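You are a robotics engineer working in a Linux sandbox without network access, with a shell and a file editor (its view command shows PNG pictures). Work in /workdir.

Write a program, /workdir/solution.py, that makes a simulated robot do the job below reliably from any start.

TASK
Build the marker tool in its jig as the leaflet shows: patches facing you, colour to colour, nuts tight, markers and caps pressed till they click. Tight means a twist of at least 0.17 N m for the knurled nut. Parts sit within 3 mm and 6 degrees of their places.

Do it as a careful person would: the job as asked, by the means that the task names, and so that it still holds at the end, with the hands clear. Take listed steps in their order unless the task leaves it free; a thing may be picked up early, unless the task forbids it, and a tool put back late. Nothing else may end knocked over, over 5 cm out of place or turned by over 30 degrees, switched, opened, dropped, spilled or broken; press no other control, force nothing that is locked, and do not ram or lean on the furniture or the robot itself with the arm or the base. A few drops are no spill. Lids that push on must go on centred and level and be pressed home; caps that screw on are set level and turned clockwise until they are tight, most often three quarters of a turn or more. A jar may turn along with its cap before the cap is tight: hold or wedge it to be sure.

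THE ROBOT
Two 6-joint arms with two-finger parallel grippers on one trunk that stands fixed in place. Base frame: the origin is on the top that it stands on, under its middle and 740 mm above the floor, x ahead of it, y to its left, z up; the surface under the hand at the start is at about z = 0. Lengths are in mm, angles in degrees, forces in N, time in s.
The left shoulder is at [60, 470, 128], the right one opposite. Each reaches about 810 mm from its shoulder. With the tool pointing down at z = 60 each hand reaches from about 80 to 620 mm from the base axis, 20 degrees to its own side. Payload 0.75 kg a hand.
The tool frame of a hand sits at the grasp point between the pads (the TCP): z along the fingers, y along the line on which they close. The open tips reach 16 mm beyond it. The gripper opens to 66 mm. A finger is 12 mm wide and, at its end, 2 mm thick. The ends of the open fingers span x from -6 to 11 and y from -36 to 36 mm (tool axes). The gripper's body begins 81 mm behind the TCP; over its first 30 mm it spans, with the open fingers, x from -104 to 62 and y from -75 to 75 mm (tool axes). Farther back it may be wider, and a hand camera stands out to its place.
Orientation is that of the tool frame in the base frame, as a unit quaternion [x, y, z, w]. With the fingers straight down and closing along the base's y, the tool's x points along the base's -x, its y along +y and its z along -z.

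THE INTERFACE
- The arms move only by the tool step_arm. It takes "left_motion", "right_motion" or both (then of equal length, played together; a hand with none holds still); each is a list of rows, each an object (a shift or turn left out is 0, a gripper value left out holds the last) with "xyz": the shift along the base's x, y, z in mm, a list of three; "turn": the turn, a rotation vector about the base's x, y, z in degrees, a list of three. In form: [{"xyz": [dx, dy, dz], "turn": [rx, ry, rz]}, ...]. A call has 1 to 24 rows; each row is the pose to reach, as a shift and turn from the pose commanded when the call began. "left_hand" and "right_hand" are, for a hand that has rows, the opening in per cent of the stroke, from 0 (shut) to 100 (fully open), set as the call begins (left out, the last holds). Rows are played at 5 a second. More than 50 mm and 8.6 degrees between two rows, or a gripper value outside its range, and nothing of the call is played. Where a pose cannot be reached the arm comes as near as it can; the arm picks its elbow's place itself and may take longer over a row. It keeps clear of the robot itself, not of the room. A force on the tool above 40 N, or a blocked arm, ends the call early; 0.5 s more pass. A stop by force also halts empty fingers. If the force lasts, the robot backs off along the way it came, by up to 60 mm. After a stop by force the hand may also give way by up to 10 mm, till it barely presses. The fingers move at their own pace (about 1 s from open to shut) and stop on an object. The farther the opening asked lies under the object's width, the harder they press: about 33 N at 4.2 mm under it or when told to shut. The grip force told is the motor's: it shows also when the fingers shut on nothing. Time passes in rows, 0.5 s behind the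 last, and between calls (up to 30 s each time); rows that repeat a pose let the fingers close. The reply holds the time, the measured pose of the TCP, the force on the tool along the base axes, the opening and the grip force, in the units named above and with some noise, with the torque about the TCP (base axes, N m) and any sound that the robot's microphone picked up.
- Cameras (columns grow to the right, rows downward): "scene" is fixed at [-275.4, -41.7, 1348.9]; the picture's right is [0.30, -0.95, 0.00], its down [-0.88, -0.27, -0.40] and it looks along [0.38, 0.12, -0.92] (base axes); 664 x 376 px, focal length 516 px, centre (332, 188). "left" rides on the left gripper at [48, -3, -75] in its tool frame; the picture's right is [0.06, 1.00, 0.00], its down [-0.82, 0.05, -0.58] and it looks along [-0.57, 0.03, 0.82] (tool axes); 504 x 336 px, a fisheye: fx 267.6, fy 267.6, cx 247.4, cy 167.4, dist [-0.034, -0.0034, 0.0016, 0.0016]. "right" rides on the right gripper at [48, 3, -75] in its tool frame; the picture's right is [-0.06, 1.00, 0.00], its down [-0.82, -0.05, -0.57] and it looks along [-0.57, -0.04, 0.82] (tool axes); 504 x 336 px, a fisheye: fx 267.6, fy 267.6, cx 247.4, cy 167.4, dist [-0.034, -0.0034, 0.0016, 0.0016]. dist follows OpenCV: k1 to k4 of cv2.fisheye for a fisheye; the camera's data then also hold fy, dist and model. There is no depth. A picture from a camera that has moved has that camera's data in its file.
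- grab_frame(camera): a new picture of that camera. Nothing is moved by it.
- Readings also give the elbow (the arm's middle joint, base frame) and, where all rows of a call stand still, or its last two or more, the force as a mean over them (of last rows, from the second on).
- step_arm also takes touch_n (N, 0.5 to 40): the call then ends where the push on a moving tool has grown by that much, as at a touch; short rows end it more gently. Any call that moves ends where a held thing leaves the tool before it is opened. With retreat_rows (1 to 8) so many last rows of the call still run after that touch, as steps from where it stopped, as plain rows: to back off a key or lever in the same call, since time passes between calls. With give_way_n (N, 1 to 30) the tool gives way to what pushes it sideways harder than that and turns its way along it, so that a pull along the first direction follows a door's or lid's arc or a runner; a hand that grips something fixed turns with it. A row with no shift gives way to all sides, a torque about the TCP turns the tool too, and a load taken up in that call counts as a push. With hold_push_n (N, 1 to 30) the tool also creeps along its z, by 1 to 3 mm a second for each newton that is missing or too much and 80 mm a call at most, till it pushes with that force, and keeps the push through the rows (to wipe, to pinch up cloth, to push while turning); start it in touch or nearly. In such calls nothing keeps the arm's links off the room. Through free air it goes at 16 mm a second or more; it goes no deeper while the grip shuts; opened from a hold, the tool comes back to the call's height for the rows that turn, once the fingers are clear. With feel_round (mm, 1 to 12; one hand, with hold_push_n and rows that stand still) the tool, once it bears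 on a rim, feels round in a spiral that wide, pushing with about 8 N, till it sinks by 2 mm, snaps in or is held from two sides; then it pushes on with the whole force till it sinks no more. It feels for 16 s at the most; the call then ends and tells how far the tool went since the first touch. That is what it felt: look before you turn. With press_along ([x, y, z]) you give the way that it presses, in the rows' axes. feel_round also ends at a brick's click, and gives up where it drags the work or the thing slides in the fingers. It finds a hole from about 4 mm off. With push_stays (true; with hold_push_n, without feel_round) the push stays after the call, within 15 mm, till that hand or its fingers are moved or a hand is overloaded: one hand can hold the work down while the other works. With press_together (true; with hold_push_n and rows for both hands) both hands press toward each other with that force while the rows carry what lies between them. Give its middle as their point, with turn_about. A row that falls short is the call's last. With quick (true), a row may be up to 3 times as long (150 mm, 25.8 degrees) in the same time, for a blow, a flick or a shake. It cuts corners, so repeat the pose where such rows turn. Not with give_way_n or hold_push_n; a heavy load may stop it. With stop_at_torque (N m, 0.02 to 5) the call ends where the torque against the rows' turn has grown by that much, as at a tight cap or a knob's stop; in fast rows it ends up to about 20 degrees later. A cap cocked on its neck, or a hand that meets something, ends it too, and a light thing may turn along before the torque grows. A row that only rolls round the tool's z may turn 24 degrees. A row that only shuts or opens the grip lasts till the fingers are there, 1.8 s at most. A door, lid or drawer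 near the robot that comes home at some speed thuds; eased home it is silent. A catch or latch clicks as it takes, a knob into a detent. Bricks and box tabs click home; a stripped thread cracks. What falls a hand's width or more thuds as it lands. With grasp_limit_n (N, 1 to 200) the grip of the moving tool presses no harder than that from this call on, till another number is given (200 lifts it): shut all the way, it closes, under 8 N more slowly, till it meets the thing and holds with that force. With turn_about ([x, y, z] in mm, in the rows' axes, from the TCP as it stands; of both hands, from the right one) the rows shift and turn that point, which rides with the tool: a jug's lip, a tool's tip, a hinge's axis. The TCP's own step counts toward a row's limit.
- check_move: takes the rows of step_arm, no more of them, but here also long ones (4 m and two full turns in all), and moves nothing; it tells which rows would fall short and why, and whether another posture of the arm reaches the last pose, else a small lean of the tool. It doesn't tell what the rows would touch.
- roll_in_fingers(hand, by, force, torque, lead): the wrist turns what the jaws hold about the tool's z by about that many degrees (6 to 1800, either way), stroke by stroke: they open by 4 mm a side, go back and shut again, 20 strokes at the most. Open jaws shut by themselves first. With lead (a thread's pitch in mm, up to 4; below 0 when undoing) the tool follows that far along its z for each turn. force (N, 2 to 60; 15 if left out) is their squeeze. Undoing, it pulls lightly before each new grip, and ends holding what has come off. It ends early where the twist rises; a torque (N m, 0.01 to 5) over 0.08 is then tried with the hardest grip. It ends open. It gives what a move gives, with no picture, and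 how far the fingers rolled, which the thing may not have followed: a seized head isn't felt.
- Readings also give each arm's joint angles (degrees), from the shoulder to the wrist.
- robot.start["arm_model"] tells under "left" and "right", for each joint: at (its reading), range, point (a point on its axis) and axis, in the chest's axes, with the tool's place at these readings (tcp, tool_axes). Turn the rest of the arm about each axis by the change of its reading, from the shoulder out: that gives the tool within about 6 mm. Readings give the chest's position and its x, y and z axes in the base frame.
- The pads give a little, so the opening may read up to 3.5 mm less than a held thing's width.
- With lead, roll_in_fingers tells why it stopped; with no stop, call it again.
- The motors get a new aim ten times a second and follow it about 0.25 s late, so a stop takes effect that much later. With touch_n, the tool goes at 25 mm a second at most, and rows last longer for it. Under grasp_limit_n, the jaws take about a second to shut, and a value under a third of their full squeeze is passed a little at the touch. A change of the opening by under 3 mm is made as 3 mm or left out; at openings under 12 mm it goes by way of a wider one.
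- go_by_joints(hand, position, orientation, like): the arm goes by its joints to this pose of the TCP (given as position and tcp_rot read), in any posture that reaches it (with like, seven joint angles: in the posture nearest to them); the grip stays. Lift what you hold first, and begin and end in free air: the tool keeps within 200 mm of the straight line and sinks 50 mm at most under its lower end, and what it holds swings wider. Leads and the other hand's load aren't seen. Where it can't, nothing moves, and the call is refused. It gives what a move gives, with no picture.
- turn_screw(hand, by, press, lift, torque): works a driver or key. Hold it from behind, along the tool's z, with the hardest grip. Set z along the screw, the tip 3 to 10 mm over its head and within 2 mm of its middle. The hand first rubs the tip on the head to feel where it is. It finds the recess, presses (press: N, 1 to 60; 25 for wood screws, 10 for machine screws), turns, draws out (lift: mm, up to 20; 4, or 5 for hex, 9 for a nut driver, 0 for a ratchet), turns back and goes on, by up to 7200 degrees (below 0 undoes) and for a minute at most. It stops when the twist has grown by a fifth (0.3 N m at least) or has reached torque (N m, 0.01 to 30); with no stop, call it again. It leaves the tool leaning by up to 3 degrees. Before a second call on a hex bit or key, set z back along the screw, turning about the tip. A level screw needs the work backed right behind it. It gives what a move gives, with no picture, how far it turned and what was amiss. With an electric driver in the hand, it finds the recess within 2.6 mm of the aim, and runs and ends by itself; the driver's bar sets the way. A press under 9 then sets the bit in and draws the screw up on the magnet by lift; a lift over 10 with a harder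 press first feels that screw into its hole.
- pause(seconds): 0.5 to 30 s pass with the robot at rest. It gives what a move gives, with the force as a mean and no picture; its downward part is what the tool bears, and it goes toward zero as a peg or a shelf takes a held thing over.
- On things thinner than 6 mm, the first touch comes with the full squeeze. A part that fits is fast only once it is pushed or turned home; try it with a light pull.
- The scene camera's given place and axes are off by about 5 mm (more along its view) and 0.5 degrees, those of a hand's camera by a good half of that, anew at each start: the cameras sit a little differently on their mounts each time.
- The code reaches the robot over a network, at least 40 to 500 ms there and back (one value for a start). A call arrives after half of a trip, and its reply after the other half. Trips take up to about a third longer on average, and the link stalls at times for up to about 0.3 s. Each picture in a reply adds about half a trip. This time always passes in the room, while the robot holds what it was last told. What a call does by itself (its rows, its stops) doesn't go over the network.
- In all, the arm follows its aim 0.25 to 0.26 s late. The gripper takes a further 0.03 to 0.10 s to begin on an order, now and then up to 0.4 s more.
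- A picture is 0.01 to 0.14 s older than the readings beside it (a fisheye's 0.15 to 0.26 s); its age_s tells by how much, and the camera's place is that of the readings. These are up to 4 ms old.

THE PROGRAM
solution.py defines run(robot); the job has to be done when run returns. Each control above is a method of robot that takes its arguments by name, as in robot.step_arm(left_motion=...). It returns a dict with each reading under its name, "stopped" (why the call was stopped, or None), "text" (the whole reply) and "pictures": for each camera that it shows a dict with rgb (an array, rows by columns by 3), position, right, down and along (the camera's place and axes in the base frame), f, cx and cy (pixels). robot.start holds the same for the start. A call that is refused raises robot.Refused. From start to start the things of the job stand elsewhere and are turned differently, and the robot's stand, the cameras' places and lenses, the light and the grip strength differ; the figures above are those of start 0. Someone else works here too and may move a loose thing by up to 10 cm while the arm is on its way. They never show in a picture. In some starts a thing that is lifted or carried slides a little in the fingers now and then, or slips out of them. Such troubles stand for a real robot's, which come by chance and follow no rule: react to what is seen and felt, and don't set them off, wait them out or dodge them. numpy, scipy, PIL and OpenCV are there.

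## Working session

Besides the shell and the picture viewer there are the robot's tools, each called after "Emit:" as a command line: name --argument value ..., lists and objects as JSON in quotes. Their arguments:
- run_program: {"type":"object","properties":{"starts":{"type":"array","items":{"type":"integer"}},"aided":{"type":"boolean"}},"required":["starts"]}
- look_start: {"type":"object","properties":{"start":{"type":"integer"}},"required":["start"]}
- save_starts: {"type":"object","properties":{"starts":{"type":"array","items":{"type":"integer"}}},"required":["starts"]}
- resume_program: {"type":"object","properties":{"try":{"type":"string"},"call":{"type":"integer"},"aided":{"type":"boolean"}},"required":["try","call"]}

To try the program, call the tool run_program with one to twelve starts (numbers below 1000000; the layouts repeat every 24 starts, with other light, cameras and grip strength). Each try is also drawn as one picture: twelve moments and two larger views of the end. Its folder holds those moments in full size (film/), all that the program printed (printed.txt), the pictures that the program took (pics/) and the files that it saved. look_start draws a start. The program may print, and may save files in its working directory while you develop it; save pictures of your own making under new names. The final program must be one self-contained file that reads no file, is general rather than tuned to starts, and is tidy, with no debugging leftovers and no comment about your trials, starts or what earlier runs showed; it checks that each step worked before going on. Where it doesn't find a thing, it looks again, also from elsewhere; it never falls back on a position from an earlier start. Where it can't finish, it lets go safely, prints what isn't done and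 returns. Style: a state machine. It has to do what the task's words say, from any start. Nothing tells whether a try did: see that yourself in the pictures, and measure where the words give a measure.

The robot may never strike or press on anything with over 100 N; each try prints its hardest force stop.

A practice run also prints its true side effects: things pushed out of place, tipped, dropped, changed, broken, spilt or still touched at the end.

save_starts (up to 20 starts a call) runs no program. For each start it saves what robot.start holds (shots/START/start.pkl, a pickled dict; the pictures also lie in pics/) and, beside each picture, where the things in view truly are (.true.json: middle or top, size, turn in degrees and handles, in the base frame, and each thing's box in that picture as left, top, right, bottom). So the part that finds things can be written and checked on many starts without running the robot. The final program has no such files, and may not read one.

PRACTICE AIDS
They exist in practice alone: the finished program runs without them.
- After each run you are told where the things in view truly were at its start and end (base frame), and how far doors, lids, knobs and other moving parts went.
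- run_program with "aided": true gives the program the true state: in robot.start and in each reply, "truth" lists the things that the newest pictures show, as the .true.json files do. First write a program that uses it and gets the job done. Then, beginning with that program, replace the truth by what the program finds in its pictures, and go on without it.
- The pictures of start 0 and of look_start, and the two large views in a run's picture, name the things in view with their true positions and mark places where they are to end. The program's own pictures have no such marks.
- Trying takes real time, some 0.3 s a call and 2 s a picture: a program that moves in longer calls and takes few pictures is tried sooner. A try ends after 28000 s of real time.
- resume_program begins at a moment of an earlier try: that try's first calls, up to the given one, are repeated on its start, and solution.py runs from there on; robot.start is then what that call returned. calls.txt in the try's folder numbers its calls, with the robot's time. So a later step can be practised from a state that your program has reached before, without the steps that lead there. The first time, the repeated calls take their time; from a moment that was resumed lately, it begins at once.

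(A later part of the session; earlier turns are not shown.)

```bash
cd /workdir; cat src/a_core.py src/b_arm.py
```

```text
import itertools
import math

import cv2
import numpy as np
from scipy import ndimage
from scipy.spatial.transform import Rotation

cv2.setNumThreads(1)

# ------------------------------------------------------------------ geometry
# Lengths are in mm and angles in degrees; a pose is a 4 x 4 matrix.

EX, EY, EZ = np.eye(3)


class Trouble(Exception):
    """A step did not work out and may be tried again."""


def unit(v):
    v = np.asarray(v, float)
    return v / (np.linalg.norm(v, axis=-1, keepdims=True) + 1e-12)


def norm(v):
    return float(np.linalg.norm(v))


def wrap(angle, period=360.0):
    return (angle + period / 2) % period - period / 2


def heading(angle):
    return np.array([math.cos(math.radians(angle)), math.sin(math.radians(angle)), 0.0])


def azimuth(v):
    return math.degrees(math.atan2(v[1], v[0]))


def angle_between(a, b):
    return math.degrees(math.atan2(norm(np.cross(a, b)), float(np.dot(a, b))))


def turn(vector):
    """Rotation matrix of a rotation vector."""
    return cv2.Rodrigues(np.radians(np.asarray(vector, float)))[0]


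def turn_of(R):
    """Rotation vector of a rotation matrix."""
    return Rotation.from_matrix(R).as_rotvec(degrees=True)


def turn_onto(a, b):
    """The least rotation that takes direction a to direction b."""
    axis = np.cross(a, b)
    if norm(axis) < 1e-9:
        axis = np.cross(a, EX if abs(a[0]) < 0.9 else EY)
    return turn(unit(axis) * angle_between(a, b))


def pose(p=(0, 0, 0), R=None):
    T = np.eye(4)
    T[:3, 3] = p
    if R is not None:
        T[:3, :3] = R
    return T


def flat_pose(x, y, z=0.0, yaw=0.0):
    return pose((x, y, z), turn(EZ * yaw))


def inverse(T):
    return pose(-T[:3, :3].T @ T[:3, 3], T[:3, :3].T)


def place(T, points):
    return np.asarray(points, float) @ T[:3, :3].T + T[:3, 3]


def shifted(T, shift):
    return pose(T[:3, 3] + shift, T[:3, :3])


def twisted(T, twist, about=None):
    """T shifted by twist[:3] and turned by twist[3:] about a point."""
    about = T[:3, 3] if about is None else about
    R = turn(twist[3:])
    return pose(about + R @ (T[:3, 3] - about) + twist[:3], R @ T[:3, :3])


def twist_between(A, B):
    return np.r_[B[:3, 3] - A[:3, 3], turn_of(B[:3, :3] @ A[:3, :3].T)]


def yaw_of(T):
    return azimuth(T[:3, 0])


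def tool_turn(look, lean=0.0, toward=None):
    """Fingers down with the camera looking along a heading, then leant toward a heading."""
    toward = look if toward is None else toward
    down = np.c_[-heading(look), heading(look + 90), -EZ]
    return turn(-lean * heading(toward + 90)) @ down


# ---------------------------------------------------------------- kinematics

UPPER_ARM = np.array([60.0, 0.0, 300.0])
FOREARM, HAND = 300.0, 200.0
TOOL_AXES = np.array([[0, 0, 1.0], [0, 1, 0], [-1, 0, 0]])
JOINT_RANGE = np.array([[-175, 175], [-104, 70], [18, 178], [-175, 175], [-105, 126], [-175, 175.0]])


def about(axis, angle):
    c, s = math.cos(math.radians(angle)), math.sin(math.radians(angle))
    if axis == 0:
        return np.array([[1, 0, 0], [0, c, -s], [0, s, c]])
    if axis == 1:
        return np.array([[c, 0, s], [0, 1, 0], [-s, 0, c]])
    return np.array([[c, -s, 0], [s, c, 0], [0, 0, 1]])


class Linkage:
    """An arm's nominal kinematics, and the corrections that make them true.

    The corrections are six joint offsets, a shift and a turn of the camera on
    its mount (tool axes) and a shift of the arm's base.
    """

    def __init__(self, side):
        self.sign = -1.0 if side == "left" else 1.0
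        self.shoulder = np.array([60.0, -470.0 * self.sign, 127.8])
        along = np.array([0, 0, 1.0]) @ about(1, 35.0)
        self.mount = pose((48.0, 3.0 * self.sign, -75.0),
                          about(2, 3.5 * self.sign) @ np.c_[EY, np.cross(along, EY), along])
        self.fix = np.zeros(15)

    def chain(self, q):
        """The tool's pose, and a point on each joint's axis with its direction."""
        g = self.sign
        R1 = about(2, g * q[0])
        R2 = R1 @ about(1, q[1])
        R3 = R2 @ about(1, q[2] - 90)
        R4 = R3 @ about(0, g * q[3])
        R5 = R4 @ about(1, q[4])
        R6 = R5 @ about(0, g * q[5])
        elbow = self.shoulder + R2 @ UPPER_ARM
        wrist = elbow + R3[:, 0] * FOREARM
        points = np.array([self.shoulder, self.shoulder, elbow, wrist, wrist, wrist])
        axes = np.array([g * EZ, R1[:, 1], R1[:, 1], g * R3[:, 0], R4[:, 1], g * R5[:, 0]])
        return pose(wrist + R6[:, 0] * HAND, R6 @ TOOL_AXES), points, axes

    def nominal(self, q):
        return self.chain(q)[0]

    def jacobian(self, q, point):
        """Shift of a point and turn of the tool for a degree of each joint."""
        _, points, axes = self.chain(q)
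        return np.vstack([np.radians(np.cross(axes, point - points)).T, axes.T])

    def refine(self, q, T):
        """The joint angles next to q that give the nominal pose T."""
        for _ in range(2):
            now = self.nominal(q)
            J = self.jacobian(q, now[:3, 3])
            q = q + np.linalg.solve(J.T @ J + 1e-3 * np.eye(6), J.T @ twist_between(now, T))
        return q

    def tool(self, q):
        return shifted(self.nominal(q + self.fix[:6]), self.fix[12:])

    def true_mount(self):
        return twisted(self.mount, self.fix[6:12])

    def camera(self, q):
        return self.tool(q) @ self.true_mount()

    def camera_jacobian(self, q):
        """Twist of the camera about its own place for each correction."""
        tool = self.tool(q)
        J = np.zeros((6, 15))
        J[:, :6] = self.jacobian(q + self.fix[:6], (tool @ self.true_mount())[:3, 3] - self.fix[12:])
        J[:3, 6:9] = J[3:, 9:12] = tool[:3, :3]
        J[:3, 12:] = np.eye(3)
        return J

    def solutions(self, T, margin=3.0):
        """All joint readings within range at which the tool truly has the pose T."""
        g, upper = self.sign, norm(UPPER_ARM)
        w = T[:3, 3] - self.fix[12:] - T[:3, 2] * HAND - self.shoulder
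        d, flat = norm(w), math.hypot(w[0], w[1])
        if not 40 < d < upper + FOREARM - 0.5:
            return []
        crook = math.degrees(math.atan2(UPPER_ARM[0], UPPER_ARM[2]))
        rise = math.atan2(w[2], flat) + math.acos((upper ** 2 + d * d - FOREARM ** 2) / (2 * upper * d))
        q2 = 90 - math.degrees(rise) - crook
        q3 = 180 + crook - math.degrees(math.acos((upper ** 2 + FOREARM ** 2 - d * d) / (2 * upper * FOREARM)))
        M = (about(2, azimuth(w)) @ about(1, q2 + q3 - 90)).T @ T[:3, :3] @ TOOL_AXES.T
        q5 = math.degrees(math.acos(min(1.0, max(-1.0, M[0, 0]))))
        q4, q6 = azimuth((-M[2, 0], M[1, 0])), azimuth((M[0, 2], M[0, 1]))
        found = []
        for a, b, c in ((q4, q5, q6), (q4 + 180, -q5, q6 + 180)):
            q = np.array([g * azimuth(w), q2, q3, wrap(g * a), b, wrap(g * c)]) - self.fix[:6]
            if np.all(q > JOINT_RANGE[:, 0] + margin) and np.all(q < JOINT_RANGE[:, 1] - margin):
                found.append(q)
        return found

    def solve(self, T, near, margin=1.0):
        found = self.solutions(T, margin)
        return min(found, key=lambda q: norm(q - near)) if found else None


# -------------------------------------------------------------------- motion

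# How far each joint trails its aim: an offset, its sag for 100 mm of its load's lever, its friction, and
# the friction's growth with that lever. The values are refined as the arm moves.
LAG = np.array([[0, 0, 0.17, 0], [0.1, -0.36, 0.22, 0.21], [0.1, -0.18, 0.2, 0.09],
                [0, 0, 0.12, 0], [-0.05, -0.15, 0.22, 0], [0, 0, 0.2, 0]])
LAG_SPREAD = np.array([[0.1, 0, 0.08, 0], [0.15, 0.15, 0.1, 0.08], [0.15, 0.07, 0.1, 0.04],
                       [0.1, 0.2, 0.07, 0], [0.1, 0.2, 0.08, 0.1], [0.1, 0, 0.08, 0]])
GIVE = np.array([0.3, 0.3, 0.13, 0.3, 0.15, 3.5])  # degrees for each N m


class Arm(Linkage):
    """Moves one arm in true coordinates, making up for its joints' friction."""

    def __init__(self, cell, side):
        super().__init__(side)
        self.cell, self.side = cell, side
        self.lag_model, self.lag_doubt = LAG.copy(), np.array([np.diag(spread ** 2) for spread in LAG_SPREAD])
        self.way = np.zeros(6)
        self.reading_bias, self.cast = [], np.zeros(2, np.float32)
        self.q = self.width = self.force = self.torque = self.read = None
        self.take(cell.robot.start)
        self.aim = self.aim_q = self.astray = None
        self.forget_aim()
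        self.opening, self.load, self.hold = 100.0, None, None

    def take(self, reply):
        get = lambda name: reply[f"{self.side}_{name}"]
        self.read = pose(get("position"), Rotation.from_quat(get("tcp_rot")).as_matrix())
        self.q = self.refine(np.delete(np.array(get("joint angles"), float), 2), self.read)
        self.width = get("width")
        self.force = np.array(reply.get(f"{self.side}_mean force", get("force")))
        self.torque = np.array(get("ft_torque"))

    @property
    def T(self):
        return self.tool(self.q)

    def forget_aim(self):
        """After a stop or a push the robot aims somewhere near the pose that it measures."""
        self.aim, self.aim_q, self.astray = self.read, self.q.copy(), True

    def renew_aim(self):
        """Gives the robot a known aim again, where the arm stands in free air."""
        q = self.q + self.lag(self.q, 0)
        T = self.nominal(q)
        try:
            reply = self.cell.call("go_by_joints", hand=self.side, position=T[:3, 3].tolist(),
                                   orientation=Rotation.from_matrix(T[:3, :3]).as_quat().tolist(),
                                   like=np.insert(q, 2, 0).tolist())
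        except self.cell.robot.Refused:
            return
        if reply["stopped"]:
            self.forget_aim()
        else:
            self.aim, self.aim_q, self.astray = T, q, False

    def rows(self, poses):
        twists = [twist_between(self.aim, T) for T in poses]
        return [{"xyz": t[:3].tolist(), "turn": t[3:].tolist()} for t in twists]

    def play(self, aims, width=None, **options):
        """Commands joint aims as they are, row by row. Returns the last reply."""
        if width is not None:
            self.opening = float(np.clip(width / 0.66, 0, 100))
            options[f"{self.side}_hand"] = self.opening
        reply = None
        for first in range(0, len(aims), 24):
            part = aims[first:first + 24]
            poses = [self.nominal(q) for q in part]
            reply = self.cell.call("step_arm", **{f"{self.side}_motion": self.rows(poses)}, **options)
            if reply["stopped"] or "out of reach" in reply["text"]:
                self.forget_aim()
                reply["stopped"] = reply["stopped"] or "out of reach"
                break
            self.aim, self.aim_q = poses[-1], part[-1]
        if "hold_push_n" in options:
            self.forget_aim()
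        return reply

    def subdivide(self, aims, speed):
        """Joint aims with rows put in so that no step is longer than speed allows."""
        out, last = [], self.aim_q
        for q in aims:
            fine = [self.nominal(last + (q - last) * t) for t in np.linspace(0, 1, 5)]
            steps = [twist_between(a, b) for a, b in zip(fine, fine[1:])]
            need = 4 * max(max(norm(s[:3]) / speed, norm(s[3:]) / 7.6) for s in steps)
            count = max(1, math.ceil(max(need, np.abs(q - last).max() / 12)))
            out += [last + (q - last) * (i + 1) / count for i in range(count)]
            last = q
        return out

    def lag_terms(self, q, way):
        T, points, axes = self.chain(q)
        masses = ((points[2], 0.2 * (np.arange(6) < 2)), (points[3], 0.2), (points[3] + 100 * T[:3, 2], 0.6))
        lever = sum(share * (np.cross(EZ, at - points) * axes).sum(1) for at, share in masses) / 100
        return np.c_[np.ones(6), lever, way * np.ones(6), way * np.abs(lever)]

    def lag(self, q, way):
        """How far the aims lie from joints that turn up (1) or down (-1), or rest free of friction (0)."""
        return (self.lag_terms(q, way) * self.lag_model).sum(1)

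    def lead(self, path):
        """The aims that bring the joints along a path in spite of their friction."""
        aims, last, lead = [], self.q, self.aim_q - self.q
        for q in path:
            moving = np.abs(q - last) > 0.04
            self.way = np.where(moving, np.sign(q - last), self.way)
            lead = np.where(moving, self.lag(q, self.way), lead)
            last = np.where(moving, q, last)
            aims.append(last + lead)
        return aims

    def follow(self, path, speed=42.0, rest=1, free=True, width=None, **options):
        """Goes through joint readings. In free air it learns how far the joints trail."""
        before = self.q if len(path) < 2 else path[-2]
        aims = self.subdivide(self.lead(path), speed)
        reply = self.play(aims + aims[-1:] * rest, width, **options)
        if reply["stopped"]:
            if free:
                raise Trouble(f"the {self.side} arm was stopped: {reply['stopped']}")
            return reply
        if free and rest and norm(self.miss(self.tool(path[-1]))) > 30:
            self.forget_aim()
            raise Trouble(f"the {self.side} arm did not get where it was sent")
        if free and self.astray:
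            self.renew_aim()
        elif free and rest:
            self.learn(np.abs(path[-1] - before) > 0.08)
        return reply

    def learn(self, driven):
        """Takes note of how far the joints that were driven now trail."""
        terms, surprise = self.lag_terms(self.q, self.way), self.aim_q - self.q - self.lag(self.q, self.way)
        for j in np.flatnonzero(driven):
            doubt = self.lag_doubt[j]
            doubt[0, 0] += 0.04 ** 2 + 0.1 * min(max(abs(surprise[j]) - 0.3, 0), 0.5) ** 2
            gain = doubt @ terms[j] / (terms[j] @ doubt @ terms[j] + 0.15 ** 2)
            self.lag_model[j] += gain * np.clip(surprise[j], -0.8, 0.8)
            doubt -= np.outer(gain, terms[j] @ doubt)

    def line(self, T, start=None, step=20.0):
        """Joint readings along the straight line to T, or None where there are none."""
        q = self.q if start is None else start
        first = self.tool(q)
        twist = twist_between(first, T)
        count = max(1, math.ceil(max(norm(twist[:3]) / step, norm(twist[3:]) / 6)))
        path = []
        for i in range(count):
            new = self.solve(twisted(first, twist * (i + 1) / count), q)
            if new is None or np.abs(new - q).max() > 45:
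                return None
            path.append(new)
            q = new
        return path

    def move(self, T, speed=30.0, **options):
        path = self.line(T, step=0.8 * speed)
        if path is None:
            raise Trouble(f"the {self.side} arm has no straight way")
        return self.follow(path, speed + 14, **options)

    def miss(self, T, point=(0, 0, 0)):
        """How far a point of the tool is from where it would be with the tool at T."""
        return place(T, point) - place(self.T, point)

    def settle(self, T, point=(0, 0, 0), side=0.5, height=1.0, tries=6):
        """Corrects the pose until the tool's point is within the given bounds."""
        for _ in range(tries):
            miss = self.miss(T, point)
            if norm(miss[:2]) < side and abs(miss[2]) < height and norm(twist_between(self.T, T)[3:]) < 1.0:
                return True
            self.move(T)
        return False

    def bend(self, force, point):
        """How far the joints' aims have to lie beyond a touch for the tool to press with a force at a point."""
        return GIVE * (np.degrees(self.jacobian(self.q, point)[:3]).T @ force) / 1000

    def grip(self, width, rows=1, **options):
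        """Works the fingers with the joints aimed at the middle of their friction, where they don't creep."""
        return self.play([self.q + self.lag(self.q, 0)] * rows, width, **options)
```

```bash
cd /workdir; cat src/c_view.py src/d_shapes.py
```

```text
# ------------------------------------------------------------------ pictures

class View:
    """A picture of a hand's fisheye camera, with the camera's true pose."""

    def __init__(self, arm, picture):
        self.arm, self.width, self.rgb = arm, arm.width, picture["rgb"]
        self.f, self.centre = picture["f"], np.array([picture["cx"], picture["cy"]])
        self.dist = np.asarray(picture["dist"], float)
        u, _, vt = np.linalg.svd(np.c_[picture["right"], picture["down"], picture["along"]])
        self.told = pose(picture["position"], u @ vt) @ inverse(arm.mount)
        self.near = arm.q.copy()
        arm.reading_bias.append(place(inverse(arm.read), self.told[:3, 3]))
        self.q = self.T = self.tool = None
        self.cache = {}
        self.locate()

    def locate(self):
        self.q = self.arm.refine(self.near, self.told @ pose(-np.median(self.arm.reading_bias, axis=0)))
        self.set_pose(self.arm.camera(self.q))

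    def set_pose(self, T):
        self.T, self.tool = T, T @ inverse(self.arm.true_mount())

    @property
    def eye(self):
        return self.T[:3, 3]

    def stretch(self, theta):
        t2, k = theta * theta, self.dist
        return 1 + t2 * (k[0] + t2 * (k[1] + t2 * (k[2] + t2 * k[3])))

    def pixels(self, local):
        """Where points given in the camera's axes show."""
        r = np.hypot(local[..., 0], local[..., 1]) + 1e-9
        theta = np.minimum(np.arctan2(r, local[..., 2]), 1.6)
        return self.centre + local[..., :2] * (self.f * theta * self.stretch(theta) / r)[..., None]

    def project(self, points):
        return self.pixels((np.asarray(points, float) - self.eye) @ self.T[:3, :3])

    def local_rays(self, uv):
        xy = (np.asarray(uv, float) - self.centre) / self.f
        r = np.hypot(xy[..., 0], xy[..., 1]) + 1e-12
        theta = r
        for _ in range(5):
            theta = r / self.stretch(theta)
        return np.concatenate([xy * (np.sin(theta) / r)[..., None], np.cos(theta)[..., None]], -1)

    def rays(self, uv):
        return self.local_rays(uv) @ self.T[:3, :3].T

    def on_level(self, uv, z):
        rays = self.rays(uv)
        return self.eye + rays * ((z - self.eye[2]) / np.minimum(rays[..., 2], -1e-3))[..., None]

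    def lens_mask(self):
        v, u = np.indices(self.rgb.shape[:2])
        return np.hypot(u - self.centre[0], v - self.centre[1]) < 1.03 * self.f


def sample(image, uv, interpolation=cv2.INTER_LINEAR):
    """An image's values at any array of pixel places; zero outside it."""
    flat = np.asarray(uv, np.float32).reshape(-1, 2)
    count = len(flat)
    flat = np.concatenate([flat, np.zeros((1024 - count % 1024, 2), np.float32)]).reshape(-1, 1024, 2)
    values = cv2.remap(image, flat, None, interpolation)
    return values.reshape((-1,) + image.shape[2:])[:count].reshape(np.shape(uv)[:-1] + image.shape[2:])


# --------------------------------------------------------------- calibration

FIX_SPREAD = np.array([1.0, 0.6, 0.8, 2, 2, 2.5, 3, 3, 3, 0.3, 0.3, 0.1, 4, 4, 3])
VIEW_SPREAD = np.array([0.35, 0.35, 0.35, 0.08, 0.08, 0.08])


def find_features(views):
    """Each view's SIFT features, leaving out the fingers, which are dark in all views."""
    sift, found = cv2.SIFT_create(nfeatures=1100, contrastThreshold=0.01), []
    for view in views:
        same = np.array([v.rgb.max(2) for v in views if v.arm is view.arm])
        light = np.percentile(same, 80, axis=0)
        mask = cv2.erode((light > 0.5 * np.percentile(light, 80)).astype(np.uint8), np.ones((9, 9)))
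        keys, marks = sift.detectAndCompute(cv2.cvtColor(view.rgb, cv2.COLOR_RGB2GRAY), mask)
        found.append((np.array([k.pt for k in keys]) - 0.25, np.sqrt(marks / marks.sum(1, keepdims=True))))
    return found


def match_pair(a, b, features_a, features_b, slack):
    """Pairs of features that look alike and whose rays meet, within slack radians, over the bench."""
    rays_a, rays_b, base = a.rays(features_a[0]), b.rays(features_b[0]), b.eye - a.eye
    alike = features_a[1] @ features_b[1].T
    if slack < 0.02:
        alike = np.where(np.abs(unit(np.cross(base, rays_a)) @ rays_b.T) < 2 * slack, alike, 0.0)
    i, j = np.arange(len(alike)), alike.argmax(1)
    second, best = np.sqrt(np.maximum(2 - 2 * np.partition(alike, -2, axis=1)[:, -2:], 0)).T
    keep = (best < 0.8 * second) & (best < 0.45) & (alike.argmax(0)[j] == i)
    i, j = i[keep], j[keep]
    normal = np.cross(rays_a[i], rays_b[j])
    sine = np.linalg.norm(normal, axis=1) + 1e-9
    far_a, far_b = ((np.cross(base, r) * normal).sum(1) / sine ** 2 for r in (rays_b[j], rays_a[i]))
    height = a.eye[2] + far_a * rays_a[i, 2]
    keep = ((np.minimum(far_a, far_b) > 100) & (far_a < 900) & (np.abs(height - 120) < 160 + 600 * slack)
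            & (np.abs(normal @ base) / sine < slack * np.maximum(far_a, far_b)))
    return i[keep], j[keep]


def link_tracks(views, features, slack):
    """Rows of (view, track, u, v) for the features that several views share."""
    parent = {}

    def root(key):
        while parent.setdefault(key, key) != key:
            key = parent[key]
        return key

    for m, n in itertools.combinations(range(len(views)), 2):
        for i, j in zip(*match_pair(views[m], views[n], features[m], features[n], slack)):
            parent[root((m, i))] = root((n, j))
    tracks = {}
    for key in list(parent):
        tracks.setdefault(root(key), []).append(key)
    tracks = [t for t in tracks.values() if len(t) > 2 and len({m for m, _ in t}) == len(t)]
    return np.array([(m, k, *features[m][0][i]) for k, t in enumerate(tracks) for m, i in t])


def adjust_bundle(arms, views, seen, scales):
    """Fits the arms' corrections to the tracks. Returns the well seen points."""
    which, track, uv = seen[:, 0].astype(int), seen[:, 1].astype(int), seen[:, 2:]
    count, points_count, lens = len(views), track.max() + 1, views[0]
    size = 15 * len(arms) + 6 * count
    spread = np.r_[np.tile(FIX_SPREAD, len(arms)), np.tile(VIEW_SPREAD, count)]
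    own, points = np.zeros((count, 6)), None
    for scale in scales:
        poses = np.array([twisted(v.arm.camera(v.q), t) for v, t in zip(views, own)])
        R, eye = poses[which, :3, :3], poses[which, :3, 3]
        if points is None:
            rays = np.einsum("nij,nj->ni", R, lens.local_rays(uv))
            across = np.eye(3) - rays[:, :, None] * rays[:, None]
            A, b = np.zeros((points_count, 3, 3)) + 1e-6 * np.eye(3), np.zeros((points_count, 3))
            np.add.at(A, track, across)
            np.add.at(b, track, np.einsum("nij,nj->ni", across, eye))
            points = np.linalg.solve(A, b[..., None])[..., 0]
        reach = points[track] - eye
        local = np.einsum("nji,nj->ni", R, reach)
        error = lens.pixels(local) - uv
        by_point = np.stack([(lens.pixels(local + 1e-3 * R[:, k]) - uv - error) * 1e3 for k in range(3)], -1)
        by_view = np.concatenate([-by_point, np.radians(np.cross(by_point, reach[:, None]))], -1)
        weight = 4 / scale ** 2 / (1 + (error ** 2).sum(1) / scale ** 2) ** 2
        weigh = lambda A, B: weight[:, None, None] * (A.transpose(0, 2, 1) @ B)
        U, V = np.zeros((count, 6, 6)), np.zeros((points_count, 3, 3)) + 1e-5 * np.eye(3)
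        W = np.zeros((count, points_count, 6, 3))
        pull_view, pull_point = np.zeros((count, 6, 1)), np.zeros((points_count, 3, 1))
        np.add.at(U, which, weigh(by_view, by_view))
        np.add.at(V, track, weigh(by_point, by_point))
        np.add.at(pull_view, which, weigh(by_view, error[..., None]))
        np.add.at(pull_point, track, weigh(by_point, error[..., None]))
        W[which, track] = weigh(by_view, by_point)
        V = np.linalg.inv(V)
        Y = (W @ V).transpose(0, 2, 1, 3).reshape(6 * count, -1)
        W = W.transpose(0, 2, 1, 3).reshape(6 * count, -1)
        S, chain = -Y @ W.T, np.c_[np.zeros((6 * count, size - 6 * count)), np.eye(6 * count)]
        for n, view in enumerate(views):
            rows, first = slice(6 * n, 6 * n + 6), 15 * arms.index(view.arm)
            S[rows, rows] += U[n]
            chain[rows, first:first + 15] = view.arm.camera_jacobian(view.q)
        now = np.concatenate([arm.fix for arm in arms] + [own.ravel()])
        step = -np.linalg.solve(chain.T @ S @ chain + np.diag(spread ** -2.0),
                                chain.T @ (pull_view.ravel() - Y @ pull_point.ravel()) + now / spread ** 2)
        points -= (V @ (pull_point + (W.T @ (chain @ step)).reshape(-1, 3, 1)))[..., 0]
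        for n, arm in enumerate(arms):
            arm.fix += step[15 * n:15 * n + 15]
        own += step[15 * len(arms):].reshape(-1, 6)
    for view, twist in zip(views, own):
        view.set_pose(twisted(view.arm.camera(view.q), twist))
    good = np.hypot(*error.T) < 1.2
    print(len(seen), good.sum(), np.bincount(which[good], minlength=count), np.sqrt((own ** 2).mean(0)).round(2))  # DEV
    return points[np.bincount(track[good], minlength=points_count) > 2]


def calibrate(arms, views):
    """Finds both arms' corrections from views of the bench. Returns points of the scene."""
    for view in views:
        view.locate()
    features = find_features(views)
    adjust_bundle(arms, views, link_tracks(views, features, 0.1), [24] * 2 + [12] * 2 + [6] * 3 + [3] * 3 + [1.5] * 3)
    return adjust_bundle(arms, views, link_tracks(views, features, 0.008), [3] * 2 + [1.5] * 3 + [1.0] * 3)


# -------------------------------------------------------------------- shapes

EDGE_STEP = 1.0


def stroke(a, b):
    """Points and directions along a straight edge."""
    a, b = np.array(a, float), np.array(b, float)
    count = max(1, round(norm(b - a) / EDGE_STEP))
    return np.c_[a + (b - a) * ((np.arange(count) + 0.5) / count)[:, None], np.tile(unit(b - a), (count, 1))]


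def ring(z, r, x=0.0, y=0.0):
    a = np.linspace(0, 2 * np.pi, max(12, round(2 * np.pi * r / EDGE_STEP)), endpoint=False)
    return np.c_[x + r * np.cos(a), y + r * np.sin(a), z + 0 * a, -np.sin(a), np.cos(a), 0 * a]


def outline(*corners):
    return np.vstack([stroke(a, b) for a, b in zip(corners, corners[1:] + corners[:1])])


def box_edges(x0, x1, y0, y1, z0, z1):
    corners = [(x0, y0), (x1, y0), (x1, y1), (x0, y1)]
    return np.vstack([outline(*[(x, y, z) for x, y in corners]) for z in (z0, z1)]
                     + [stroke((x, y, z0), (x, y, z1)) for x, y in corners])


class Shape:
    """Boxes (x0, x1, y0, y1, z0, z1), cylinders (x, y, z0, z1, r) and further edges drawn on them."""

    def __init__(self, boxes=(), rounds=(), marks=(), clear=False):
        self.boxes = np.array(boxes, float).reshape(-1, 3, 2)
        self.rounds = np.array(rounds, float).reshape(-1, 5)
        self.clear = clear
        edges = [box_edges(*b) for b in boxes] + [ring(z, r, x, y) for x, y, z0, z1, r in rounds for z in (z0, z1)]
        edges = np.vstack(edges)
        side = unit(np.cross(edges[:, 3:], np.where(np.abs(edges[:, 5:]) > 0.5, EX, EZ)))
        up = np.cross(edges[:, 3:], side)
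        inside = sum(self.distance(edges[:, :3] + 0.2 * (a * side + b * up)) < 0 for a in (-1, 1) for b in (-1, 1))
        self.edges = np.vstack([edges[(inside % 2 == 1) & (not clear)]] + list(marks))
        self.middle = (edges[:, :3].min(0) + edges[:, :3].max(0)) / 2
        self.radius = np.linalg.norm(edges[:, :3] - self.middle, axis=1).max()
        self.hull = edges[inside < 4][::5, :3]
        self.rims = edges[::3, :3]

    def distance(self, points):
        """Signed distance of points from the solid."""
        p, parts = points[..., None, :], []
        if len(self.boxes):
            out = np.maximum(self.boxes[..., 0] - p, p - self.boxes[..., 1])
            parts.append(np.sqrt((np.maximum(out, 0) ** 2).sum(-1)) + np.minimum(out.max(-1), 0))
        if len(self.rounds):
            x, y, z0, z1, r = self.rounds.T
            a, b = np.hypot(p[..., 0] - x, p[..., 1] - y) - r, np.maximum(z0 - p[..., 2], p[..., 2] - z1)
            parts.append(np.hypot(np.maximum(a, 0), np.maximum(b, 0)) + np.minimum(np.maximum(a, b), 0))
        return np.concatenate(parts, -1).min(-1)

    def hides(self, eye, points, margin=-0.3):
        """Whether the solid, grown by a margin, stands between an eye and each point."""
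        hidden = np.zeros(len(points), bool)
        if self.clear:
            return hidden
        d = (points - eye + 1e-7)[:, None]
        if len(self.boxes):
            a, b = (self.boxes[..., 0] - margin - eye) / d, (self.boxes[..., 1] + margin - eye) / d
            first, last = np.minimum(a, b).max(-1), np.maximum(a, b).min(-1)
            hidden |= ((first < last) & (first < 1) & (last > 0)).any(1)
        if len(self.rounds):
            x, y, z0, z1, r = self.rounds.T
            ex, ey, dx, dy, dz = eye[0] - x, eye[1] - y, d[..., 0], d[..., 1], d[..., 2]
            dd = dx * dx + dy * dy
            mid = -(ex * dx + ey * dy) / dd
            half = np.sqrt(np.maximum(mid * mid - (ex * ex + ey * ey - (r + margin) ** 2) / dd, 0))
            a, b = (z0 - margin - eye[2]) / dz, (z1 + margin - eye[2]) / dz
            first, last = np.maximum(mid - half, np.minimum(a, b)), np.minimum(mid + half, np.maximum(a, b))
            hidden |= ((first < last) & (first < 1) & (last > 0)).any(1)
        return hidden

    def seen_edges(self, eye, stride=1):
        """The edges and the outlines of the cylinders that an eye can see."""
        edges = [self.edges]
        for x, y, z0, z1, r in self.rounds:
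            far, toward = math.hypot(eye[0] - x, eye[1] - y), math.atan2(eye[1] - y, eye[0] - x)
            for a in (toward + math.acos(r / far), toward - math.acos(r / far)) if far > 1.5 * r else ():
                edges.append(stroke(*[(x + r * math.cos(a), y + r * math.sin(a), z) for z in (z0, z1)]))
        edges = np.vstack(edges)[::stride]
        return edges[~self.hides(eye, edges[:, :3])]


def turned_shape(*steps, marks=()):
    """A part turned about its z axis, from steps (z0, z1, r)."""
    return Shape(rounds=[(0, 0, *step) for step in steps], marks=marks)


class Thing:
    def __init__(self, kind, shape, T=None, colour=None):
        self.kind, self.shape, self.T, self.colour = kind, shape, T, colour

    def __str__(self):
        return f"{self.colour} {self.kind}" if self.colour else self.kind

    @property
    def middle(self):
        return place(self.T, self.shape.middle)

    @property
    def axis(self):
        return self.T[:3, 2]

    def distance(self, points):
        return self.shape.distance(place(inverse(self.T), points))

    def hides(self, eye, points, margin=1.0):
        back = inverse(self.T)
        return self.shape.hides(place(back, eye), place(back, points), margin)


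# The hand, in the tool's axes. A finger's sections: z, x from, x to, inner face, outer face.
FINGER = np.array([[15.5, -2.5, 9, 0, 2], [-30, -20, 21, 1.5, 22], [-55, -30, 30, 3, 24], [-80, -22, 22, 3, 24]])
HAND_BALLS = np.array([(x, y, -94, 19) for x in (-18, 12) for y in range(-60, 61, 20)]
                      + [(50, 0, -79, 14), (-86, 0, -108, 29), (-66, 0, -110, 29), (0, 0, -125, 34),
                         (0, -22, -160, 40), (0, 22, -160, 40), (0, 0, -200, 48)], float)


def finger_points(width, heights, across=(0, 0.5, 1)):
    """Points on both fingers' faces."""
    x0, x1, inner, outer = (np.interp(-np.asarray(heights), -FINGER[:, 0], FINGER[:, k]) for k in (1, 2, 3, 4))
    return np.array([np.vstack([np.c_[x0 + t * (x1 - x0), side * (width / 2 + face), heights]
                                for t in across for face in (inner, outer)]) for side in (-1, 1)])
```

```bash
cd /workdir; cat src/e_fit.py src/f_parts.py src/g_room.py
```

```text
# ------------------------------------------------------------- fitting edges

def open_mask(view):
    """The pixels that show neither the fingers nor the lens's rim."""
    if "open" not in view.cache:
        mask = view.lens_mask().astype(np.uint8)
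        back = inverse(view.arm.true_mount())
        for finger in finger_points(view.width, np.linspace(15.5, -68, 20), (0, 0.5, 1)):
            uv = view.pixels(place(back, finger))
            for a in range(19):
                cv2.fillConvexPoly(mask, cv2.convexHull(np.vstack([uv[a::20], uv[a + 1::20]]).astype(np.int32)), 0)
        view.cache["open"] = cv2.erode(mask, np.ones((7, 7)), borderType=cv2.BORDER_CONSTANT, borderValue=0)
    return view.cache["open"]


def in_sight(view, points, others=(), margin=1.0):
    """Where points show in a view, and which of them nothing hides."""
    uv = view.project(points)
    seen = sample(open_mask(view), uv, cv2.INTER_NEAREST) > 0
    for other in others:
        if seen.any() and lies_between(other, view.eye, points[seen]):
            seen[seen] = ~other.hides(view.eye, points[seen], margin)
    return uv, seen


def lies_between(thing, eye, points):
    reach, to = points - eye, thing.middle - eye
    along = np.clip(reach @ to / (reach ** 2).sum(1), 0, 1)
    return ((reach * along[:, None] - to) ** 2).sum(1).min() < (thing.shape.radius + 3) ** 2


def edge_map(view, blur=0.0):
    """How strong an edge each pixel has, in units of the grain, as a vector of twice its direction."""
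    if ("edges", 0.0) not in view.cache:
        rgb = view.rgb.astype(np.float32)
        grey = rgb.mean(2, keepdims=True)
        image = cv2.GaussianBlur(grey + 1.6 * (rgb - grey), (0, 0), 0.7)
        gx, gy = cv2.Scharr(image, -1, 1, 0), cv2.Scharr(image, -1, 0, 1)
        field = np.dstack([(gx * gx - gy * gy).sum(2), 2 * (gx * gy).sum(2)])
        grain = np.percentile(np.hypot(field[..., 0], field[..., 1])[open_mask(view) > 0], 35)
        view.cache["edges", 0.0] = field / np.float32(grain)
    if ("edges", blur) not in view.cache:
        field = cv2.GaussianBlur(view.cache["edges", 0.0], (0, 0), 0.8)
        field *= (open_mask(view) / (np.hypot(field[..., 0], field[..., 1]) + 8))[..., None]
        view.cache["edges", blur] = cv2.GaussianBlur(field, (0, 0), blur)
    return view.cache["edges", blur]


def edge_samples(view, shape, T, others=(), spacing=2.5):
    """A shape's visible edge points: where they are, where they show, and the normals there."""
    eye = place(inverse(T), view.eye)
    edges = shape.seen_edges(eye, max(1, int(spacing * norm(eye - shape.middle) / view.f / EDGE_STEP)))
    points = place(T, edges[:, :3])
    uv, seen = in_sight(view, points, others)
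    points, uv = points[seen], uv[seen]
    along = view.project(points + 0.1 * edges[seen, 3:] @ T[:3, :3].T) - uv
    long = np.hypot(*along.T) > 0.03 * view.f / norm(eye - shape.middle)
    return points[long], uv[long], unit(along[long, ::-1] * (1, -1))


def across(field, uv, normals):
    """The strength of the edges at uv that lie across the normals."""
    values = sample(field, uv)
    nx, ny = normals[..., 0], normals[..., 1]
    return values[..., 0] * (nx * nx - ny * ny) + values[..., 1] * 2 * nx * ny


def nearest_edges(view, uv, normals, reach, wire=False):
    """For each sample, the distance along its normal to the likeliest edge, and how clear that is."""
    steps = np.arange(-math.ceil(2 * reach) - 2, math.ceil(2 * reach) + 3.0)
    places = uv[:, None] + steps[:, None] * normals[:, None]
    along = normals[:, None, ::-1] * (1.0, -1.0)
    strength = np.maximum(sum(across(edge_map(view), places + k * along, normals[:, None]) for k in (-1, 0, 1)) / 3, 0)
    if wire:
        strength = ndimage.gaussian_filter1d(strength, 1.3, axis=1)
    strength = np.sqrt(strength) * sample(open_mask(view), places, cv2.INTER_NEAREST)
    before, here, after = strength[:, :-2], strength[:, 1:-1], strength[:, 2:]
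    peak = (here >= before) & (here > after)
    offset = steps[1:-1] + np.clip(0.5 * (after - before) / np.maximum(2 * here - before - after, 1e-6), -0.5, 0.5)
    clear = peak * here ** 2 / (here ** 2 + 10) * (0.5 + 0.5 * here / (here.max(1, keepdims=True) + 1e-6))
    best = (np.arange(len(uv)), (clear * np.exp(-0.5 * (offset / reach) ** 2)).argmax(1))
    return offset[best], clear[best]


def fit_edges(shape, T, views, spread, others=(), reaches=(4, 3, 2, 1.5, 1, 1), axes=None, about=None):
    """Moves a shape from T until its edges lie on those of the views.

    spread is how far T may be off: shift and turn about the given axes.
    Returns the pose, and the share of its edges that were found.
    """
    axes = np.kron(np.eye(2), np.eye(3) if axes is None else axes)
    about = place(T, shape.middle if about is None else about)
    first, moved, share = T, np.zeros(6), 0.0
    for reach in reaches:
        A, b = np.diag(np.asarray(spread, float) ** -2), -moved / np.square(spread)
        found = count = 0
        for view in views:
            points, uv, normals = edge_samples(view, shape, T, others)
            if len(points) < 4:
                continue
            offset, clear = nearest_edges(view, uv, normals, reach, shape.clear)
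            shift = np.stack([((view.project(points + 0.01 * e) - uv) * normals).sum(1) * 100 for e in np.eye(3)], 1)
            J = np.c_[shift, np.radians(np.cross(points - about - axes[:3, :3] @ moved[:3], shift))] @ axes
            weight = clear / (1 + (offset / reach) ** 2) ** 2
            weight *= 2 / reach / (1 + weight.sum() / 150)
            A += J.T @ (J * weight[:, None])
            b += J.T @ (weight * offset)
            found, count = found + (clear * np.exp(-0.5 * (offset / 0.9) ** 2)).sum(), count + len(points)
        moved += np.linalg.solve(A, b)
        T, share = twisted(first, axes @ moved, about), found / (count + 10)
    return T, share


# --------------------------------------------------------------------- parts

COLOURS = ("orange", "purple", "teal")
ROUND = ("spring", "plunger", "nut", "marker", "cap")
BORES, STUDS = (-30.0, 0.0, 30.0), (-66.0, 66.0)
HOUSING_TOP, PLATE_TOP, SEAT = 80.0, 90.0, 10.0


def jig_shape():
    boxes = [(-109.5, 109.5, -44, 44, 0, 10)]
    for side in (-1, 1):
        span = lambda a, b: sorted((side * a, side * b))
        boxes += [(*span(56, 85), -23.8, 23.8, 10, 74.7), (*span(78.3, 85), -23.8, 23.8, 74.7, 84.5),
                  (*span(56, 78.3), -23.8, -17.4, 74.7, 84.5), (*span(56, 78.3), 17.4, 23.8, 74.7, 84.5)]
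    return Shape(boxes, marks=[ring(10, 4.7, x, y) for x in (-98, 98) for y in (-33, 33)])


def patch(x):
    return outline(*[(x + dx, -17, z) for dx, z in ((-11.4, 51.3), (11.4, 51.3), (11.4, 75.7), (-11.4, 75.7))])


SHAPES = {
    "jig": jig_shape(),
    "marker rack": Shape([(-85, 85, -85, 25, 0, 8.5), (-75, 75, -16, 16, 8.5, 40.5)],
                         [(x, -62, 8.5, 23.5, 4.9) for x in (-52, 0, 52)]),
    "plate rack": Shape([(-90, 90, -90.5, 28.6, 0, 8), (-49, -42, -23, 23, 8, 16), (42, 49, -23, 23, 8, 16)],
                        [(x, -62.6, 8, 20.3, 6.4) for x in (-55, 0, 55)]),
    "housing": Shape([(-78, 78, -17, 17, 64.7, 80), (-46.5, 46.5, -17, 17, 8.3, 64.7)],
                     [(0, 0, 0, 3, 30)] + [(x, 0, 80, 98, 2.3) for x in STUDS],
                     [ring(80, 11.25, x) for x in BORES] + [patch(x) for x in BORES]),
    "plate": Shape([(-78, 78, -17, 17, 0, 10)], (),
                   [ring(10, 10.2, x) for x in BORES] + [ring(10, 3.5, x) for x in STUDS]),
    "spring": Shape(rounds=[(0, 0, 0, 30, 10.2)], marks=[ring(0, 10.2), ring(30, 10.2)], clear=True),
    "plunger": turned_shape((2, 34.5, 10.95), (34.5, 50, 9), marks=[ring(50, 6.1)]),
    "nut": turned_shape((4, 15, 11.9), (15, 16, 11.05), marks=[ring(16, 3.0)]),
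    "marker": turned_shape((3, 84.5, 5.7), (84.5, 86.3, 7), (86.3, 107.6, 5), (107.6, 117, 2.85), (117, 121, 1.7)),
    "cap": turned_shape((0, 48.8, 7.6), marks=[ring(0, 5.8)]),
}


# ------------------------------------------------------------- keeping clear

FINGER_STATIONS = np.array([15.5, 10, 4, -3, -11, -20, -30, -42, -55, -72])
STRAYS = 40.0
FOOT_ZONE = turned_shape((0, 86, 115))


def body_balls(arm, q, width):
    """Balls (x, y, z, radius) that cover an arm with its hand. The fingers are points and come first."""
    T, points, axes = arm.chain(q + arm.fix[:6])
    fingers = finger_points(width, FINGER_STATIONS).reshape(-1, 3)
    hand = np.vstack([np.c_[fingers, np.zeros(len(fingers))], HAND_BALLS])
    hand[:, :3] = place(T, hand[:, :3])
    shoulder, elbow, wrist = points[1:4]
    corner = shoulder + turn(-axes[1] * 11.31) @ (elbow - shoulder) * 0.98
    links = [(*(elbow + t * (wrist - elbow)), 36) for t in np.linspace(0.1, 0.9, 6)]
    links += [(*(p + side * 33 * axes[1]), 24) for p in (corner, elbow) for side in (-1, 1)]
    return np.vstack([hand, links]) + np.r_[arm.fix[12:], 0]


def guard_gap(arm, q, width):
    """How far the hand is from the zone round its arm's foot that the robot, going by its readings, keeps out of."""
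    if norm((arm.nominal(q)[:3, 3] - arm.shoulder)[:2]) > 300:
        return math.inf
    balls = body_balls(arm, q - arm.fix[:6], width)
    return (FOOT_ZONE.distance(balls[:, :3] - arm.fix[12:] - arm.shoulder * (1, 1, 0)) - balls[:, 3]).min()


def fixed_things():
    """The robot's pole and the arms' feet."""
    foot = turned_shape((0, 22, 112), (22, 150, 66))
    return [Thing("pole", turned_shape((0, 900, 52)), pose()),
            Thing("foot", foot, pose((60, 470, 0))), Thing("foot", foot, pose((60, -470, 0)))]


class Room:
    """What the hands have to keep clear of."""

    def __init__(self):
        self.things = fixed_things()
        self.wall = 595.0

    def standing(self, *skip):
        return [t for t in self.things if t.T is not None and t not in skip]

    def gaps(self, balls, skip=()):
        """Each ball's distance from the nearest thing, up to 40 mm."""
        centres, radii = balls[:, :3], balls[:, 3]
        gaps = np.minimum(self.wall - centres[:, 1] - radii, 40.0)
        things = self.standing(*skip)
        middles, sizes = np.array([t.middle for t in things]), np.array([t.shape.radius for t in things])
        near = np.linalg.norm(centres - middles[:, None], axis=2) < sizes[:, None] + radii + 40
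        for thing, which in zip(things, near):
            if which.any():
                gaps[which] = np.minimum(gaps[which], thing.distance(centres[which]) - radii[which])
        return gaps

    def clearance(self, arm, q, width):
        """How far an arm and its load are from everything, and from the layer where strays may lie."""
        balls = body_balls(arm, q, width)
        if arm.load is not None:
            hull = place(arm.tool(q) @ arm.hold, arm.load.shape.hull)
            balls = np.vstack([balls, np.c_[hull, np.zeros(len(hull))]])
        return min(self.gaps(balls, [arm.load]).min(), (balls[:, 2] - balls[:, 3]).min() - STRAYS, guard_gap(arm, q, width))

    def leg_is_free(self, arm, a, b, width, needs):
        """Whether the joints can go straight from a to b. needs gives the room wanted at a point."""
        ends = arm.tool(a)[:3, 3], arm.tool(b)[:3, 3]
        count = math.ceil(max(norm(ends[0] - ends[1]) / 18, np.abs(b - a).max() / 5, 1))
        for i in sorted(range(1, count + 1), key=lambda i: -(i & -i)):
            q = a + (b - a) * i / count
            if self.clearance(arm, q, width) < needs(q):
                return False
        return True

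    def way(self, arm, goal, width, thorough=True):
        """Joint readings that lead to the goal through free air, or None."""
        ends = [(arm.tool(q)[:3, 3], self.clearance(arm, q, width)) for q in (arm.q, goal)]
        for most, growth in ((18.0, 0.12), (9.0, 0.04))[:1 + thorough]:
            def needs(q):
                at = arm.tool(q)[:3, 3]
                return min([most] + [room - 2 + growth * norm(at - end) for end, room in ends])

            def free(a, b):
                key = a.tobytes() + b.tobytes()
                if key not in known:
                    known[key] = self.leg_is_free(arm, a, b, width, needs)
                return known[key]

            known = {}
            way = plain_way(arm, goal, free)
            if way is not None:
                return way
        return grown_way(arm.q, goal, free) if thorough else None


def detours(arm, q):
    """Joint readings above and beside q."""
    T = arm.tool(q)
    out = unit((T[:3, 3] - arm.shoulder) * (1, 1, 0))
    steps = ((50, 0), (110, 0), (60, 60), (60, -60), (170, 0), (130, 110), (130, -110), (0, 90))
    found = [arm.solve(shifted(T, up * EZ + away * out), q) for up, away in steps]
    return [new for new in found if new is not None] + [q - (0, lift, 0, 0, 0, 0) for lift in (8, 16) if q[1] > 0]


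def plain_way(arm, goal, free):
    """The shortest of the ways over a few likely points whose legs are all free."""
    start = arm.q
    if free(start, goal):
        return [goal]
    firsts = [q for q in detours(arm, start) if free(start, q)]
    lasts = [q for q in detours(arm, goal) if free(q, goal)]
    high = [np.r_[max(q[0], 20), -5, 85, 0, 90, q[5]] for q in (start, goal, (start + goal) / 2)]
    ways = [[q] for q in firsts + lasts + detours(arm, (start + goal) / 2) + high] + [[a, b] for a in firsts for b in lasts]
    ways += [[a, m, b] for a in firsts[:2] for m in high for b in lasts[:2]]
    length = lambda way: np.abs(np.diff([start, *way, goal], axis=0)[:, :5]).sum() + 15 * len(way)
    for way in sorted(ways, key=length):
        if all(free(a, b) for a, b in zip([start] + way, way + [goal])):
            return way + [goal]
    return None


def grown_way(start, goal, free):
    """A way found by growing random trees from both ends till they can be joined, or None."""
    random, trees = np.random.default_rng(0), ([[start]], [[goal]])
    low = np.maximum(np.minimum(start, goal) - (30, 40, 40, 30, 30, 30), JOINT_RANGE[:, 0] + 5)
    high = np.minimum(np.maximum(start, goal) + (30, 10, 25, 30, 30, 30), JOINT_RANGE[:, 1] - 5)
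    nearest = lambda tree, q: min(tree, key=lambda branch: norm(branch[-1] - q))
    for n in range(500):
        aim = random.uniform(low, high)
        branch = nearest(trees[n % 2], aim)
        new = branch[-1] + unit(aim - branch[-1]) * random.uniform(4, 25)
        if new[4] > 12 and free(branch[-1], new):
            trees[n % 2].append(branch + [new])
            other = nearest(trees[1 - n % 2], new)
            if free(new, other[-1]):
                way = (branch + [new] + other[::-1])[::1 - 2 * (n % 2)]
                short = [0]
                while short[-1] < len(way) - 1:
                    at = short[-1]
                    short.append(next((k for k in range(len(way) - 1, at + 1, -1) if free(way[at], way[k])), at + 1))
                return [way[k] for k in short[1:]]
    return None
```

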